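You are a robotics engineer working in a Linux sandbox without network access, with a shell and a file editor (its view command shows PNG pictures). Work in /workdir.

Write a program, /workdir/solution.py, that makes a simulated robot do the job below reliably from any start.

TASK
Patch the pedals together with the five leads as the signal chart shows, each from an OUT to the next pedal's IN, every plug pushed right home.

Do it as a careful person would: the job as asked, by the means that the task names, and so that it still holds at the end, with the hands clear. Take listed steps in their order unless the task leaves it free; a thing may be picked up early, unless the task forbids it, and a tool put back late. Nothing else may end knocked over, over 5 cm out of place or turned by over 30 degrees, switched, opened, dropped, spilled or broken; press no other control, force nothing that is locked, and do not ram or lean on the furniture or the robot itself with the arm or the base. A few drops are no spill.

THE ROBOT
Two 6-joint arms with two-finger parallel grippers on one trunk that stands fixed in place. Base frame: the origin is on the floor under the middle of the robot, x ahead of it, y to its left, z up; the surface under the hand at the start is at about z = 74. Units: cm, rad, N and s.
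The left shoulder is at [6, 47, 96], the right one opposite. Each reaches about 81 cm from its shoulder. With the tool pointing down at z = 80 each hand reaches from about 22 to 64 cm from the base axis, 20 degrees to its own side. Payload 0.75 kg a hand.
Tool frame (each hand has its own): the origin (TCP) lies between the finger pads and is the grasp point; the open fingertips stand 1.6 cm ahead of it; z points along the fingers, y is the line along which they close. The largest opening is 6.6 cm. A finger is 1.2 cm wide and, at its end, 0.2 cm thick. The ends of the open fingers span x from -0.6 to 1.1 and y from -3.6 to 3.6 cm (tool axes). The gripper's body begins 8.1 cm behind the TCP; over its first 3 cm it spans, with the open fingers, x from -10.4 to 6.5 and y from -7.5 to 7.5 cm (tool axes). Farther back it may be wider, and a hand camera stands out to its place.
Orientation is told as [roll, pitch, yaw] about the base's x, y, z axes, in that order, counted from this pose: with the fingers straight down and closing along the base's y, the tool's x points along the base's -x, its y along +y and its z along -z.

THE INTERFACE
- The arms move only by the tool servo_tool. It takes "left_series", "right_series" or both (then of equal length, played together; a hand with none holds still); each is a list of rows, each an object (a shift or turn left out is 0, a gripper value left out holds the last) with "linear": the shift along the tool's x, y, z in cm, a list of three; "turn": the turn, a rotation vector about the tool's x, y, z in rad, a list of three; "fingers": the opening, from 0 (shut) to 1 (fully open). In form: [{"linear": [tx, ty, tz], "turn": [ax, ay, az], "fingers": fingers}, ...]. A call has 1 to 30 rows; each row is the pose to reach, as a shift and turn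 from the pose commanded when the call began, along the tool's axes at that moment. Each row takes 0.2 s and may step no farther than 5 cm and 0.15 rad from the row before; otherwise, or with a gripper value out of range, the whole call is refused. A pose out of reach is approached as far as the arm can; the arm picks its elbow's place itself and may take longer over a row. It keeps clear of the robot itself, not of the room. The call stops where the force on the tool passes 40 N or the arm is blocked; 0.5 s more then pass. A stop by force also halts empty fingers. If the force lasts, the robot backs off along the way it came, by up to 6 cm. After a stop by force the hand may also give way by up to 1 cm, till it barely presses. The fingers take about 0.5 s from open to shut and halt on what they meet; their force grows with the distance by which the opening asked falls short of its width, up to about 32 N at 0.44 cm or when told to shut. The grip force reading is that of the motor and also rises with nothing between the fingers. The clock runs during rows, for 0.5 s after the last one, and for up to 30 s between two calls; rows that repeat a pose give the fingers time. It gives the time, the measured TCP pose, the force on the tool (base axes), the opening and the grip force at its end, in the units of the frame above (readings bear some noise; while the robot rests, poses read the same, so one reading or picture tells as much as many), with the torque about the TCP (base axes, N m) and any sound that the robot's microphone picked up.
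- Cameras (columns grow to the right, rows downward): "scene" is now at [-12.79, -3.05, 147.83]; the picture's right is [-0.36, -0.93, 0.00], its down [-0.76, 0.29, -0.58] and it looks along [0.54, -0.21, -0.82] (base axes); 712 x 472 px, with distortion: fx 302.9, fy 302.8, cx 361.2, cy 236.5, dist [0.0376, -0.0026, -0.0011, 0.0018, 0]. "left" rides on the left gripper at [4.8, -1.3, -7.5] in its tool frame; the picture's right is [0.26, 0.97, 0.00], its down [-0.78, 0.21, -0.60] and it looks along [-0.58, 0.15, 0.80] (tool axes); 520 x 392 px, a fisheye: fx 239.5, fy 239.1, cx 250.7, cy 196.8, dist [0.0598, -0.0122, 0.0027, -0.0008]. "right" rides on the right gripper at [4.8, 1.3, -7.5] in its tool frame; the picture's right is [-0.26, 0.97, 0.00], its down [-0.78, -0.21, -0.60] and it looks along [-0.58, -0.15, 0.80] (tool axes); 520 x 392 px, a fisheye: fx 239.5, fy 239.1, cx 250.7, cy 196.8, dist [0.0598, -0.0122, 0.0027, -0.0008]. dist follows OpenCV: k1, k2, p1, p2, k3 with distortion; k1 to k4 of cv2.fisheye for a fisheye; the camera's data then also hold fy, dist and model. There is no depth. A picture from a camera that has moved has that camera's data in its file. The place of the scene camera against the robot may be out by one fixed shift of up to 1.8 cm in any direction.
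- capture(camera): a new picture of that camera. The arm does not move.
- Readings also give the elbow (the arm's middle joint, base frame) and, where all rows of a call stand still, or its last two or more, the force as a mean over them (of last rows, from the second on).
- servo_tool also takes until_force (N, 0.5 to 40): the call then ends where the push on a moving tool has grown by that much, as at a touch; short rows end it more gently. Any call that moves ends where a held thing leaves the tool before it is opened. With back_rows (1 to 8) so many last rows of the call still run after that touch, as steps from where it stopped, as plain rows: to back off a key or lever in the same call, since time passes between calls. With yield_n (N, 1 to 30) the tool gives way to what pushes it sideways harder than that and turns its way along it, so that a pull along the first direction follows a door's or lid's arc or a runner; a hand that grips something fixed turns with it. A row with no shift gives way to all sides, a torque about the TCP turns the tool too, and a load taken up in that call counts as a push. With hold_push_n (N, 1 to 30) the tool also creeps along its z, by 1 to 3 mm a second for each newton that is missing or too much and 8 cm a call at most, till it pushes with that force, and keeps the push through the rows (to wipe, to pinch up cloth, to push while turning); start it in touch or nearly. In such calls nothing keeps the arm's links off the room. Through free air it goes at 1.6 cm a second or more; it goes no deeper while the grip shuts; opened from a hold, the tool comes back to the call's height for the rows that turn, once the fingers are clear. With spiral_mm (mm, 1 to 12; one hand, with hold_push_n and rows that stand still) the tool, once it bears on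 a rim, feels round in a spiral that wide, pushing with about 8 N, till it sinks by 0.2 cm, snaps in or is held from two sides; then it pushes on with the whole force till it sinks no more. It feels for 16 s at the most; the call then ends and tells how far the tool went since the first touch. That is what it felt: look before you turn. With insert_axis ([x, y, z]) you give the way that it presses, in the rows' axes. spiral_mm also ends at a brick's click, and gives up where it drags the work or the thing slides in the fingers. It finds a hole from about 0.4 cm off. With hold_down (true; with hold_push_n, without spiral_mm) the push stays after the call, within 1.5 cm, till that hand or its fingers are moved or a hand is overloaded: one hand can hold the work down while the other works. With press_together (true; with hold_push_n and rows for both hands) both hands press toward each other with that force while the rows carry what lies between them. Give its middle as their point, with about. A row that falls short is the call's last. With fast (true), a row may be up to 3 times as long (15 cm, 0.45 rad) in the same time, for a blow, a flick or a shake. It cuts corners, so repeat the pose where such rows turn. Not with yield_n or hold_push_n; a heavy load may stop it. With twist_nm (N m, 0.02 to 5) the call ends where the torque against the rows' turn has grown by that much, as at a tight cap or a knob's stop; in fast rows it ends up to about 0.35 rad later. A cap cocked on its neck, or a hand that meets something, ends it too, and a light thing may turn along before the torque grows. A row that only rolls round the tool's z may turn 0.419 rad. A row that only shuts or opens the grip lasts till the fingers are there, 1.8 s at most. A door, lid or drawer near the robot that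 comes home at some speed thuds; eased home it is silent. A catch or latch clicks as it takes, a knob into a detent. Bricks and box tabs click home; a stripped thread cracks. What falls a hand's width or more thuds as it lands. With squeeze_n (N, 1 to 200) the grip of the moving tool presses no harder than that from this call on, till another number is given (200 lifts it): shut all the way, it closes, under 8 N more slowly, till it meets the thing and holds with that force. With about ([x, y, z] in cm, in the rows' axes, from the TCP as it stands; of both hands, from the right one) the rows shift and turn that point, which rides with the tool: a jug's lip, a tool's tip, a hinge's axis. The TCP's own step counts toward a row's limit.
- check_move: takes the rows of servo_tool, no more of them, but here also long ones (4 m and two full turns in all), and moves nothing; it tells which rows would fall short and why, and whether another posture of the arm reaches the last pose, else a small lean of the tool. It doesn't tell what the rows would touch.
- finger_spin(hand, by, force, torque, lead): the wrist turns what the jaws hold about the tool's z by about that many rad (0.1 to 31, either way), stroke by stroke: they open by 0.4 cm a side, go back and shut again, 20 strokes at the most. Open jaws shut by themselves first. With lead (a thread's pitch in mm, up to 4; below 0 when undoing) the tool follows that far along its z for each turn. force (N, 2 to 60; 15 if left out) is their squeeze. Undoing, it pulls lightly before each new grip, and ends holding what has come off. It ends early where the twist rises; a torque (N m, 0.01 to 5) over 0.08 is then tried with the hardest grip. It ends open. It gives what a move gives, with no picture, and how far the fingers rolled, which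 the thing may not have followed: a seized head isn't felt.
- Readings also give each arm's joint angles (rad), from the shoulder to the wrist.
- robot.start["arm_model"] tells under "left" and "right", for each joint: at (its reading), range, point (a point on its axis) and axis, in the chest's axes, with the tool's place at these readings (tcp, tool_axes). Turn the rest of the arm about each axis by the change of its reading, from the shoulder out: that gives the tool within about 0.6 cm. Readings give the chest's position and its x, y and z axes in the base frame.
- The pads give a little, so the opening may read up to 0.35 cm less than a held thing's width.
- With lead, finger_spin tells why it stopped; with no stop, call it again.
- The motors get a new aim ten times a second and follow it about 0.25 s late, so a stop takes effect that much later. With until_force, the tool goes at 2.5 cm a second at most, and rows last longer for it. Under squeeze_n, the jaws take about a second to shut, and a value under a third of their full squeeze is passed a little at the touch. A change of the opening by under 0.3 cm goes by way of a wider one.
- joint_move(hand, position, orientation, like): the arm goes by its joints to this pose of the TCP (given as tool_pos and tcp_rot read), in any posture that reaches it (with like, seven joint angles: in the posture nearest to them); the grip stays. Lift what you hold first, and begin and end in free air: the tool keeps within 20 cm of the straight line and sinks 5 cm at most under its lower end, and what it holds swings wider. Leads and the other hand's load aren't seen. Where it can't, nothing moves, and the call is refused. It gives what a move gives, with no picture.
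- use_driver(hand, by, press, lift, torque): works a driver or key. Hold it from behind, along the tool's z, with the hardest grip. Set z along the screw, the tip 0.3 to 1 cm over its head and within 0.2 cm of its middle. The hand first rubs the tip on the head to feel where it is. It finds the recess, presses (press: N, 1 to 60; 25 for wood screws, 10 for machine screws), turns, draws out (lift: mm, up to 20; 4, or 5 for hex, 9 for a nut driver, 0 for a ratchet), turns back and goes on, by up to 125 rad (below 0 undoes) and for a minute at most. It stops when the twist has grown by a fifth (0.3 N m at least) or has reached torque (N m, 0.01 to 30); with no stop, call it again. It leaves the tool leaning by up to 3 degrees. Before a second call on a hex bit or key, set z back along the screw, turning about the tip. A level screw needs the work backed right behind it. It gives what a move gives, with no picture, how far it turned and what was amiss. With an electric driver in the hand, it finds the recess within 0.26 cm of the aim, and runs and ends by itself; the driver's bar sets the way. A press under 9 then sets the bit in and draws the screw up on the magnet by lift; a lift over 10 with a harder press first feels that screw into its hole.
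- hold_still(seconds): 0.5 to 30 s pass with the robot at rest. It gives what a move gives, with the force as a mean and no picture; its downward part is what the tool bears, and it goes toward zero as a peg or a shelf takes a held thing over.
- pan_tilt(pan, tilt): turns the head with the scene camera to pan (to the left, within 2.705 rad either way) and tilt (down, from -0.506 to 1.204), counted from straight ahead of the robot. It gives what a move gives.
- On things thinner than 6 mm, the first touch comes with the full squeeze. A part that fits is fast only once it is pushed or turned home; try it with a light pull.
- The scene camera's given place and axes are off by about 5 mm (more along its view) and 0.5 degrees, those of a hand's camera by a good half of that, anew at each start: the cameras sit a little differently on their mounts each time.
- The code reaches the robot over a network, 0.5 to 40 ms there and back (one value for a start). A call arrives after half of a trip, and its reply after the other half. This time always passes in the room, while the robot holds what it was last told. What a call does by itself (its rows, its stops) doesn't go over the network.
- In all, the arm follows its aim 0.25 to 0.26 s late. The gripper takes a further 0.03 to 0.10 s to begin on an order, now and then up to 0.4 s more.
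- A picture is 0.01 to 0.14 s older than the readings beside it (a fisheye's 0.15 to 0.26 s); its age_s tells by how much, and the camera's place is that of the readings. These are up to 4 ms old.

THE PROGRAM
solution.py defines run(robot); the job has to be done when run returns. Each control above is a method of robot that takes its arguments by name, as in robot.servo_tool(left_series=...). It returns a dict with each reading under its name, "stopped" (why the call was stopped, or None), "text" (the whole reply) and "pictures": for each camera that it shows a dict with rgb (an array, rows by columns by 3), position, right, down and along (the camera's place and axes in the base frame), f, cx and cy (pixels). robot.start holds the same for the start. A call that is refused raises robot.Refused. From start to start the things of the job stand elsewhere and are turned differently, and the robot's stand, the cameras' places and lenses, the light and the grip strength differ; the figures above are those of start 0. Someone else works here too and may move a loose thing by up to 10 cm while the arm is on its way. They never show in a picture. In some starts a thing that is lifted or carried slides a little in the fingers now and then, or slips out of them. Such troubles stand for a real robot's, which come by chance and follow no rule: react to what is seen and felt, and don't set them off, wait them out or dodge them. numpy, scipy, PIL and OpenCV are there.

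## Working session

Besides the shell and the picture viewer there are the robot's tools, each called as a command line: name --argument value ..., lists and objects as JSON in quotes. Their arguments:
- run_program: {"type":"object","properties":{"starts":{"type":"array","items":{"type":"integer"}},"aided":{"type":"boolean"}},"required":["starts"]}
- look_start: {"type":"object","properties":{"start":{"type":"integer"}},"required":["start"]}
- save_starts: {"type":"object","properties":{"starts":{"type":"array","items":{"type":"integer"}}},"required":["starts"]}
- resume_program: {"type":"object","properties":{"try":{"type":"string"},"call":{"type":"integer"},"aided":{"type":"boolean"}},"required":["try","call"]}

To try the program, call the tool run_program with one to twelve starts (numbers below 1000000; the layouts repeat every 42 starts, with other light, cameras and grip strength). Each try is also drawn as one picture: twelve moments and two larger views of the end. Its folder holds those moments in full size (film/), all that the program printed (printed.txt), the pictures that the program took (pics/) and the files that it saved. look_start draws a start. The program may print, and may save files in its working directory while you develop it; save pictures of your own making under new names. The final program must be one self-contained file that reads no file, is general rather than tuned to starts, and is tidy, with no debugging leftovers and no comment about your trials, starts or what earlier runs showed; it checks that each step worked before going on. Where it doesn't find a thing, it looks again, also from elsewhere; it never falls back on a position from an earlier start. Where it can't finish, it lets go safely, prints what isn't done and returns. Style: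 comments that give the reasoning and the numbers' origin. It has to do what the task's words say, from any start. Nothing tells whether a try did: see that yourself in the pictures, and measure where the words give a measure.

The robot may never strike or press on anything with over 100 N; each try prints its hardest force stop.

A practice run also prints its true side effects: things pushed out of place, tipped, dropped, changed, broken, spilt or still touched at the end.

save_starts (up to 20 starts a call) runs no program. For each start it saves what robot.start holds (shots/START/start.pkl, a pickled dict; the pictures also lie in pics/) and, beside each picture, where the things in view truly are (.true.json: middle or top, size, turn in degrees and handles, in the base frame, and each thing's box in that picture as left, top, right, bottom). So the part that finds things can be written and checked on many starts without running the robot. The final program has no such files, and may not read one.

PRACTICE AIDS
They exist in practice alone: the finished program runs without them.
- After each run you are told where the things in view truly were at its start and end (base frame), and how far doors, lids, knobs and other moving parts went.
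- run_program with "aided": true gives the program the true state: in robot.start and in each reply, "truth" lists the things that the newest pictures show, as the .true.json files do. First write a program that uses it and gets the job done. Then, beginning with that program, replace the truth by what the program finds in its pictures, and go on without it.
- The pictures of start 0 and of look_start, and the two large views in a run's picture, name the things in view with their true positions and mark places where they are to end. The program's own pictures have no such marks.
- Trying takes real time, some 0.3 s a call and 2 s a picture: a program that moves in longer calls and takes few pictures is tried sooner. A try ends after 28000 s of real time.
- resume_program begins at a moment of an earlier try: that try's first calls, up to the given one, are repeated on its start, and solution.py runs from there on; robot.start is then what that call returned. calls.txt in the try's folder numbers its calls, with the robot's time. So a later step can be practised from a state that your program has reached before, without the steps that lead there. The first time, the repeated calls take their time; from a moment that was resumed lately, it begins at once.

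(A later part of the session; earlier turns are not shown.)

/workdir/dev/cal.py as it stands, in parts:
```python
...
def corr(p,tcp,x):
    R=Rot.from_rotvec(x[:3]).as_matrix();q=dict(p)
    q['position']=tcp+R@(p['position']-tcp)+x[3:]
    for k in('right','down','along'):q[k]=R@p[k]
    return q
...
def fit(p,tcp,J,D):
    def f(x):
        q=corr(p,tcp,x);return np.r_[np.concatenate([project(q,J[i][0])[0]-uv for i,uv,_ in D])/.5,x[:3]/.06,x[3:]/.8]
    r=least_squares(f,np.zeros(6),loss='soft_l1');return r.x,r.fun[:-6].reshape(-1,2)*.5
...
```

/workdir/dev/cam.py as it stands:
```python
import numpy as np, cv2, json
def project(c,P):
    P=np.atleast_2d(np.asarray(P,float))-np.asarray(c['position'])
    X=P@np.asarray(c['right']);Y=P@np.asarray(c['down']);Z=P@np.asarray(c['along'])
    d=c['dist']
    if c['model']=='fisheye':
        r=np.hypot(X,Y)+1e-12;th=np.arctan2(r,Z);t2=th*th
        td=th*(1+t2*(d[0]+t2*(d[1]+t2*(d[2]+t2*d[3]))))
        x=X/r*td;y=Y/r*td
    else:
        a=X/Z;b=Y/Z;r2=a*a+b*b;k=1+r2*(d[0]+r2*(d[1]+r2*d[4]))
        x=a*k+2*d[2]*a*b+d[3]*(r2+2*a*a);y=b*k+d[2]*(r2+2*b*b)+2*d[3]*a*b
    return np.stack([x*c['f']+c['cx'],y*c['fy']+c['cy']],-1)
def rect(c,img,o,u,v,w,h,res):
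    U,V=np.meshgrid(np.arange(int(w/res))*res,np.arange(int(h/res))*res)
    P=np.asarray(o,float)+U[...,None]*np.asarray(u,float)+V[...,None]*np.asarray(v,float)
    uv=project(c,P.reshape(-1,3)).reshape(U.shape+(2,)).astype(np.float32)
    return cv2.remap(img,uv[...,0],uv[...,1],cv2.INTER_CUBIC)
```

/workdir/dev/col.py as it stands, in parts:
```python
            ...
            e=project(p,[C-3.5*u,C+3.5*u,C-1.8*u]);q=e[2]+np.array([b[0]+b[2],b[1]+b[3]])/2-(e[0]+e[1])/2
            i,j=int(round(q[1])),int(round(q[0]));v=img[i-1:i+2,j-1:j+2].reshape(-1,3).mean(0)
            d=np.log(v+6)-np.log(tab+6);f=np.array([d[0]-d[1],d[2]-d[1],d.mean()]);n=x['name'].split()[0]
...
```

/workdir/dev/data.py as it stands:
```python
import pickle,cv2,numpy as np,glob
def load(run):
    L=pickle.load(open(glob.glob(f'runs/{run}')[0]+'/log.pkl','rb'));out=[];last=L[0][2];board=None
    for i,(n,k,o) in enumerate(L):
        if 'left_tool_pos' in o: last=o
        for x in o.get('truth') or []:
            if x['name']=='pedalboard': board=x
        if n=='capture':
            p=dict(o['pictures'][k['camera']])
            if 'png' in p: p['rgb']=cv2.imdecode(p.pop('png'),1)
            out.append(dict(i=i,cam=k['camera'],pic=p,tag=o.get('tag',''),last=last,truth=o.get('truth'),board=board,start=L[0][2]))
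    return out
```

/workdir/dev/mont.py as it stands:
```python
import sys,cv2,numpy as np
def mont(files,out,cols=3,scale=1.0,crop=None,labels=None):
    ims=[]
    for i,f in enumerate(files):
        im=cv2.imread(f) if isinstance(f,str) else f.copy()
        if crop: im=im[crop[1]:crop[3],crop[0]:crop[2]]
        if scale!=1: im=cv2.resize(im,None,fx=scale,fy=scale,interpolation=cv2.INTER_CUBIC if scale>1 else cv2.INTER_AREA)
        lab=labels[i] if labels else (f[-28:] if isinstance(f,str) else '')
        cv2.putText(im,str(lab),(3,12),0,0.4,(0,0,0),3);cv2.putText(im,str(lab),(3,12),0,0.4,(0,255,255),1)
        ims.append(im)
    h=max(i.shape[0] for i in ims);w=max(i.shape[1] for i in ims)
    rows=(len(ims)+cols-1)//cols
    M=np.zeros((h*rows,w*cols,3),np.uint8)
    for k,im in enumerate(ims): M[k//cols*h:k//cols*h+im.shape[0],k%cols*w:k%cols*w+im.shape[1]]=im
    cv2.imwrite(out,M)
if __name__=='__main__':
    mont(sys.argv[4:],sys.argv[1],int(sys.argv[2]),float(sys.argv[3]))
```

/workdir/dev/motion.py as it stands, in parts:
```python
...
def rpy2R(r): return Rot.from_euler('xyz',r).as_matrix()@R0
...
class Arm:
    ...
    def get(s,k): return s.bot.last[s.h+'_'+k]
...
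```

View /workdir/tmp/a.png

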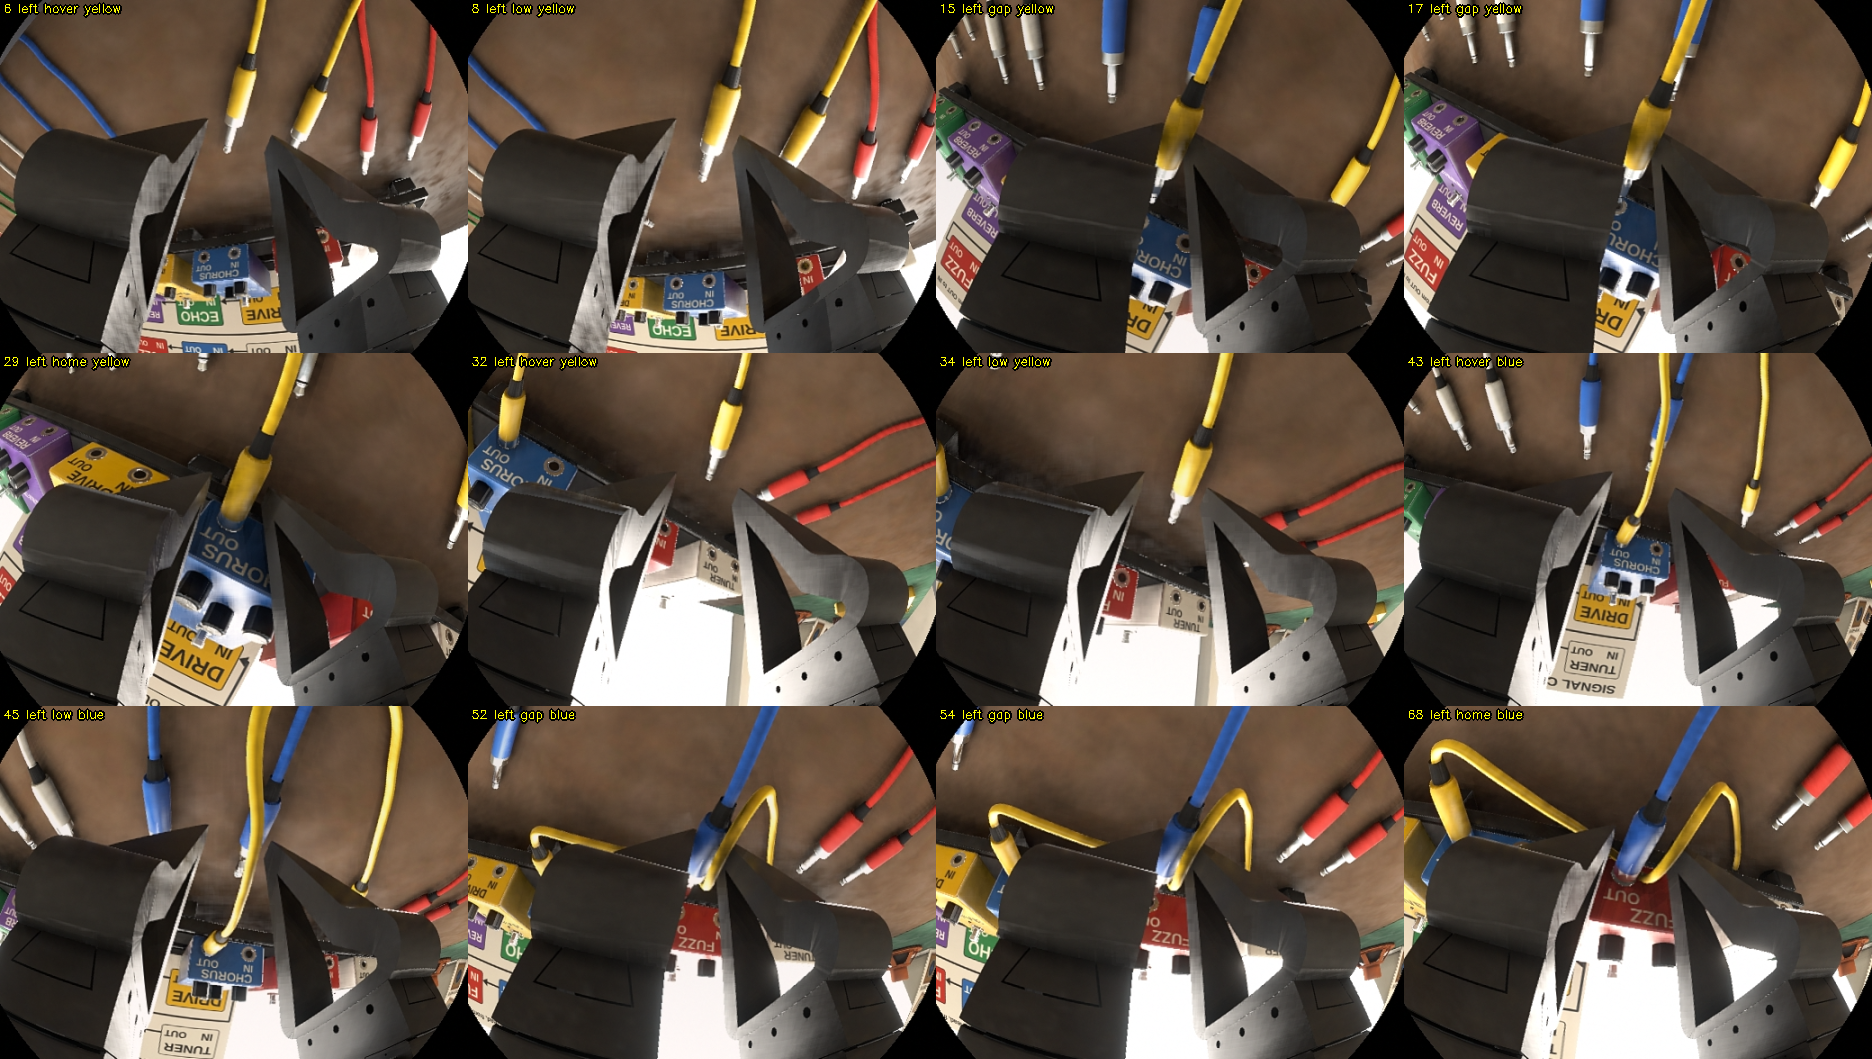

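```bash
cd /workdir && sed -i "s/            i,j=int(round(q\[1\])),int(round(q\[0\]));v=/            if not(3<q[0]<img.shape[1]-3 and 3<q[1]<img.shape[0]-3):continue\n            i,j=int(round(q[1])),int(round(q[0]));v=/" dev/col.py && python3 dev/col.py && python3 - <<'E'
import sys;sys.path.insert(0,'dev')
from mont import mont
import pickle,glob,cv2,numpy as np
from cam import *
ims=[]
for s in range(0,42):
    p=pickle.load(open(f'shots/{s}/start.pkl','rb'))['pictures']['scene']
    ims.append(rect(p,p['rgb'][...,::-1],[72,52,74.65],[0,-1,0],[-1,0,0],100,54,.33))
mont(ims,'tmp/b.png',6,labels=list(range(42)))
E
```

```text
('blue', False) 150 [-0.65  0.76  0.28] [-0.73  0.72  0.02] [-0.55  0.81  0.39]
('blue', True) 88 [-0.47  0.65  0.3 ] [-0.54  0.58  0.08] [-0.4   0.7   0.46]
('green', False) 65 [-0.98 -0.3   0.13] [-1.09 -0.35 -0.14] [-0.82 -0.23  0.29]
('green', True) 88 [-0.77 -0.23  0.19] [-0.87 -0.3  -0.03] [-0.68 -0.18  0.33]
('red', False) 103 [0.73 0.12 0.16] [ 0.4   0.09 -0.35] [0.83 0.19 0.35]
('red', True) 88 [0.56 0.14 0.19] [ 0.37  0.08 -0.26] [0.72 0.17 0.46]
('white', False) 115 [-0.2   0.16  1.01] [-0.22  0.14  0.77] [-0.17  0.2   1.17]
('white', True) 88 [-0.17  0.14  0.98] [-0.19  0.11  0.76] [-0.15  0.17  1.16]
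('yellow', False) 127 [-0.03 -0.93  0.51] [-0.09 -1.09  0.37] [-0.   -0.72  0.66]
('yellow', True) 88 [-0.02 -0.55  0.61] [-0.05 -0.72  0.45] [ 0.01 -0.41  0.74]
scene [[ 0.12 -0.36 28.51]
 [ 0.17 -0.3  35.02]
 [ 0.23 -0.25 47.35]
 [ 0.29 -0.19 69.97]
 [ 0.33 -0.09 78.73]]
left [[ 0.13 -0.39 36.  ]
 [ 0.2  -0.32 43.  ]
 [ 0.24 -0.26 61.  ]
 [ 0.31 -0.2  76.4 ]
 [ 0.34 -0.17 92.  ]]
```

View /workdir/tmp/b.png

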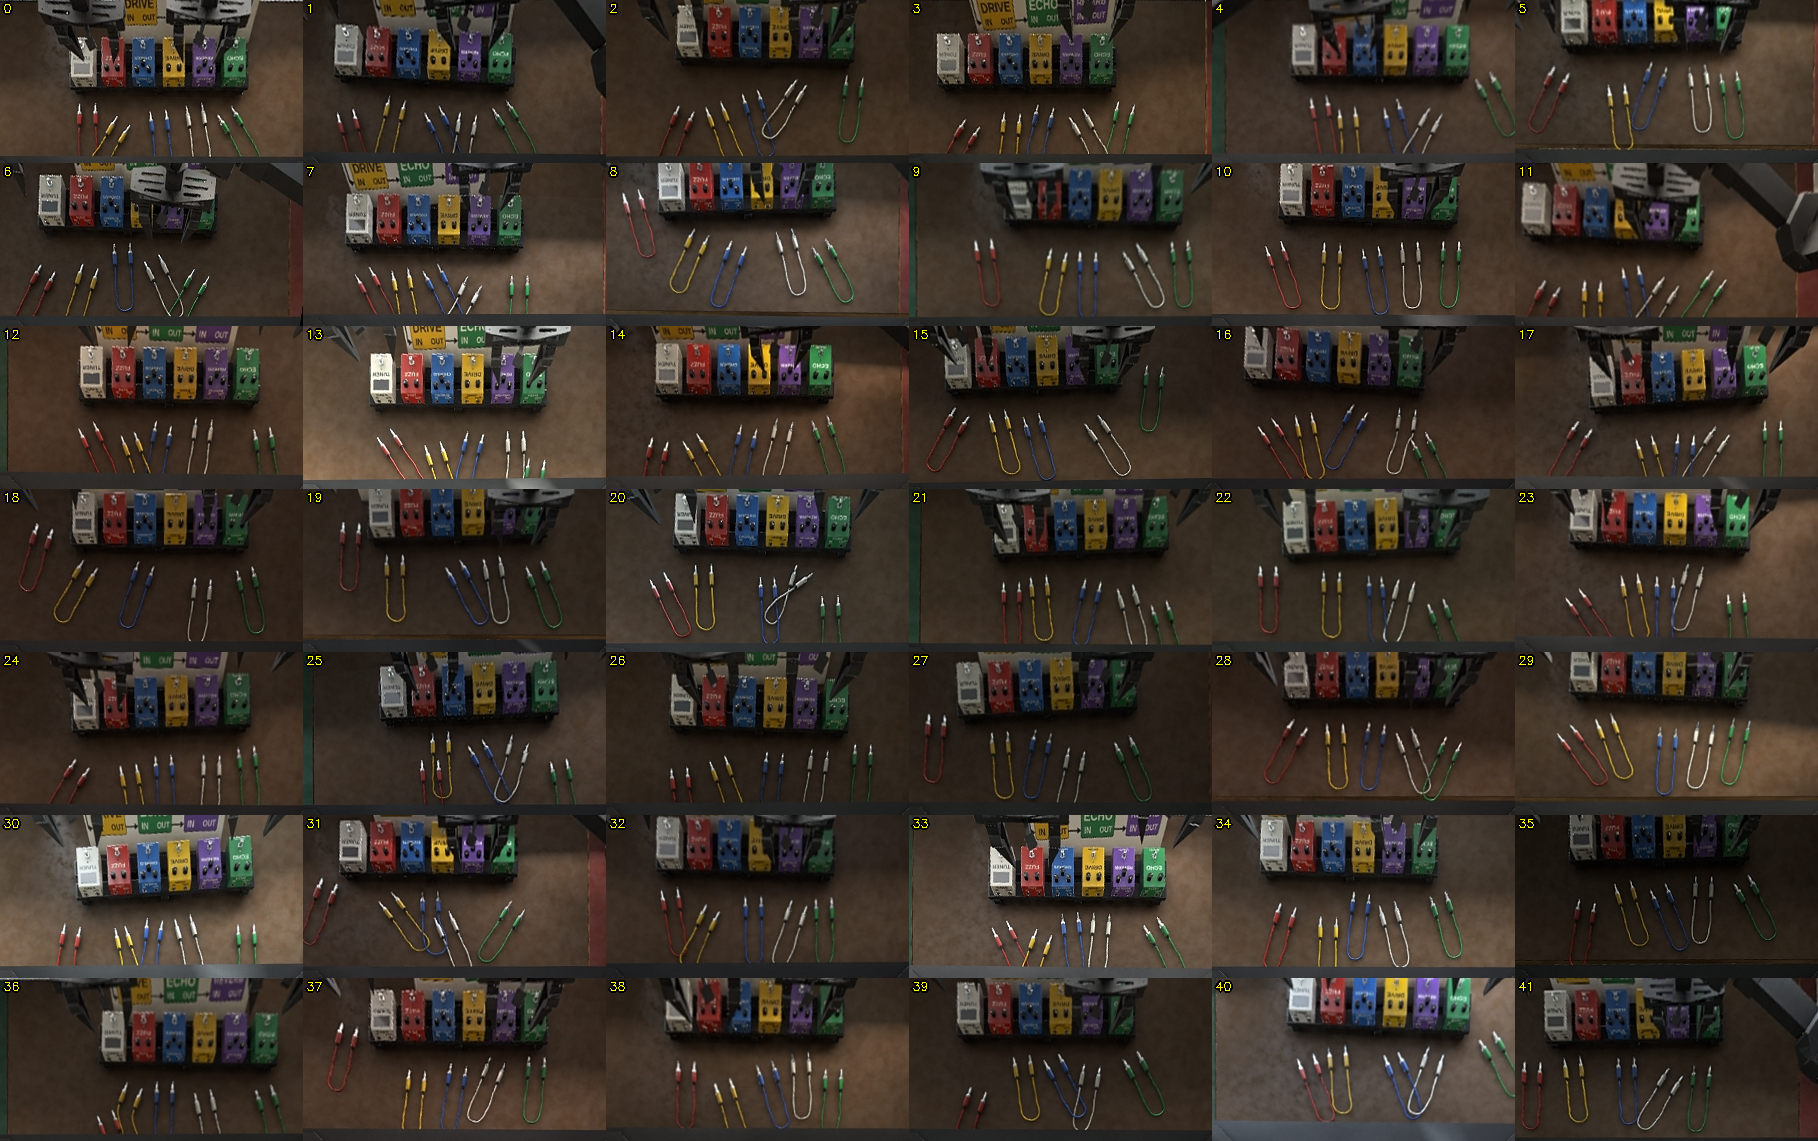

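```bash
cd /workdir && cat > tmp/v.py <<'E'
import sys;sys.path.insert(0,'dev')
from data import load;from mont import mont
from cam import *;import pickle
from cal import corr,fit
np.set_printoptions(linewidth=200,suppress=True,precision=2)
OUT=pickle.load(open('tmp/cal.pkl','rb'));L={s:pickle.load(open(f'runs/007_start{s}/log.pkl','rb')) for s in(0,8,13,35)}
ims={};prof={}
for s,h,i,c,last,D,J in OUT:
    p=L[s][i][2]['pictures'][h];tcp=np.array(last[h+'_tool_pos']);x,r=fit(p,tcp,J,D);q=corr(p,tcp,x)
    v=(J[0][0]-J[1][0])/3.6
    for (k,uv,sc),e in zip(D,r):
        P=J[k][0]
        if sc<.66 or abs(e).max()>1.5 or np.linalg.norm(P-p['position'])>21:continue
        im=rect(q,p['rgb'].astype(np.float32),P+2*v+[0,0,3.4],-v,[0,0,-1],4,5.4,.04).clip(0,255)
        ims.setdefault((k//2,s),[]).append(im[...,::-1].astype(np.uint8))
        a,b=np.meshgrid(np.arange(im.shape[1])*.04-2,3.4-np.arange(im.shape[0])*.04);rr=np.hypot(a,b);f=np.log(im+8)
        f=np.stack([f[...,0]-f[...,1],f[...,2]-f[...,1],f.mean(-1)],-1)
        base=f[(abs(abs(a)-1.05)<.15)&(abs(b)<.7)].mean(0)
        prof.setdefault(k//2,[]).append([base]+[f[m].mean(0)-[0,0,base[2]] for m in(rr<.22,(rr>.4)&(rr<.62),(abs(a)<.4)&(abs(b-1.32)<.25),(abs(a)<1)&(abs(b+1.4)<.3))])
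for k in sorted(prof):
    X=np.array(prof[k]);print(k,len(X),*[f'{n} {m} ±{sd[2]:.2f}' for n,m,sd in zip(('face','hole','ring','label','below'),np.median(X,0),X.std(0))])
A=[]
for s in(0,8,13,35):
    for k in range(6):
        l=ims.get((k,s),[]);A+=(l[::max(1,len(l)//2)]+[np.zeros((135,100,3),np.uint8)]*2)[:2]
mont(A,'tmp/a.png',12,labels=['']*99)
E
python3 tmp/v.py
```

```text
0 14 face [ 0.04 -0.15  4.81] ±0.23 hole [ 0.06 -0.13 -1.47] ±0.54 ring [ 0.07 -0.13 -0.37] ±0.23 label [ 0.04 -0.15 -0.25] ±0.23 below [ 0.01 -0.07 -1.27] ±0.29
1 25 face [ 1.13 -0.22  4.04] ±0.34 hole [ 0.15 -0.15 -0.67] ±0.36 ring [ 0.16 -0.13  0.4 ] ±0.25 label [ 0.35 -0.15  0.7 ] ±0.27 below [ 0.01 -0.08 -0.35] ±0.34
2 19 face [-0.54  0.43  4.16] ±0.26 hole [ 0.1  -0.11 -0.67] ±0.44 ring [ 0.04 -0.05  0.37] ±0.20 label [-0.11  0.07  0.52] ±0.22 below [ 0.01 -0.06 -0.59] ±0.34
3 28 face [ 0.3  -1.62  4.2 ] ±0.20 hole [ 0.12 -0.21 -0.79] ±0.38 ring [ 0.13 -0.22  0.3 ] ±0.16 label [ 0.29 -1.22 -0.29] ±0.12 below [ 0.05 -0.08 -0.67] ±0.28
4 24 face [0.35 0.52 4.25] ±0.11 hole [ 0.15 -0.16 -1.03] ±0.25 ring [ 0.11 -0.07  0.26] ±0.18 label [0.14 0.09 0.47] ±0.06 below [ 0.04 -0.07 -0.73] ±0.06
5 19 face [-0.63 -0.51  4.  ] ±0.12 hole [ 0.07 -0.16 -0.58] ±0.33 ring [ 0.01 -0.18  0.46] ±0.19 label [-0.17 -0.26  0.61] ±0.09 below [ 0.03 -0.07 -0.43] ±0.07
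```

View /workdir/tmp/a.png

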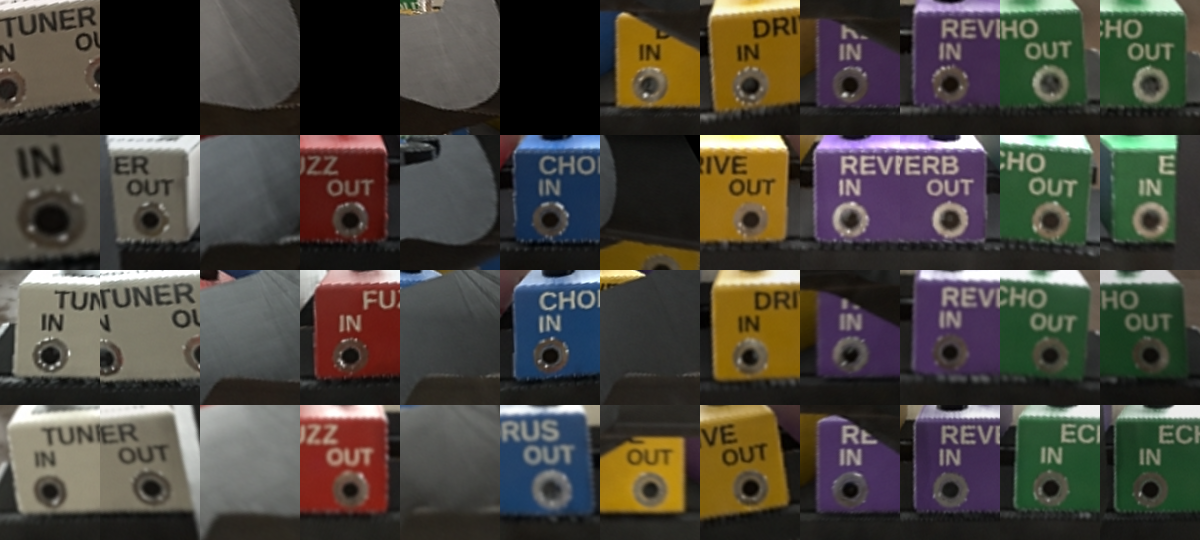

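```bash
cd /workdir && cat > tmp/v.py <<'E'
import sys;sys.path.insert(0,'dev')
from data import load;from mont import mont
from cam import *;from motion import rpy2R
np.set_printoptions(linewidth=200,suppress=True,precision=2)
ims=[]
# hull points for one finger: (x, y beyond the pad, z)
HULLS=[[(-.6,0,1.6),(.6,0,1.6),(1.1,0,-1),(-1.3,0,-1),(-.6,.25,1.6),(.6,.25,1.6),(1.1,1.3,-1),(-1.3,1.3,-1)]]
exec(open('tmp/hull.py').read())
for run,h,ops in(('012_start0','left',(1.17,2.97)),('007_start13','left',(6.6,)),('012_start35','right',(1.17,2.97)),('007_start0','right',(6.6,))):
    D=[d for d in load(run) if d['cam']==h]
    for op in ops:
        S=[d for d in D if abs(d['last'][h+'_opening']-op)<.2]
        im=np.median([d['pic']['rgb'] for d in S],0);im=((im/255)**.6*255).astype(np.uint8)[...,::-1].copy()
        d=S[0];p=np.array(d['last'][h+'_tool_pos']);R=rpy2R(d['last'][h+'_tcp_rot']);op=d['last'][h+'_opening']
        for sg in(1,-1):
            for H in HULLS:
                H=np.array(H,float);H[:,1]=sg*(H[:,1]+op/2)
                k=np.linspace(0,1,6)[:,None,None,None];P=(H[None,:,None]*k+H[None,None]*(1-k)).reshape(-1,3)
                uv=project(d['pic'],p+P@R.T);cv2.polylines(im,[cv2.convexHull(uv.astype(np.int32))],True,(0,0,255),1)
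        for x in range(0,520,50):
            for y in range(0,392,50): cv2.circle(im,(x,y),1,(0,255,255),-1)
        ims.append(im)
mont(ims,'tmp/a.png',3,labels=['']*9)
E
echo > tmp/hull.py; python3 tmp/v.py
```

```text
(no output)
```

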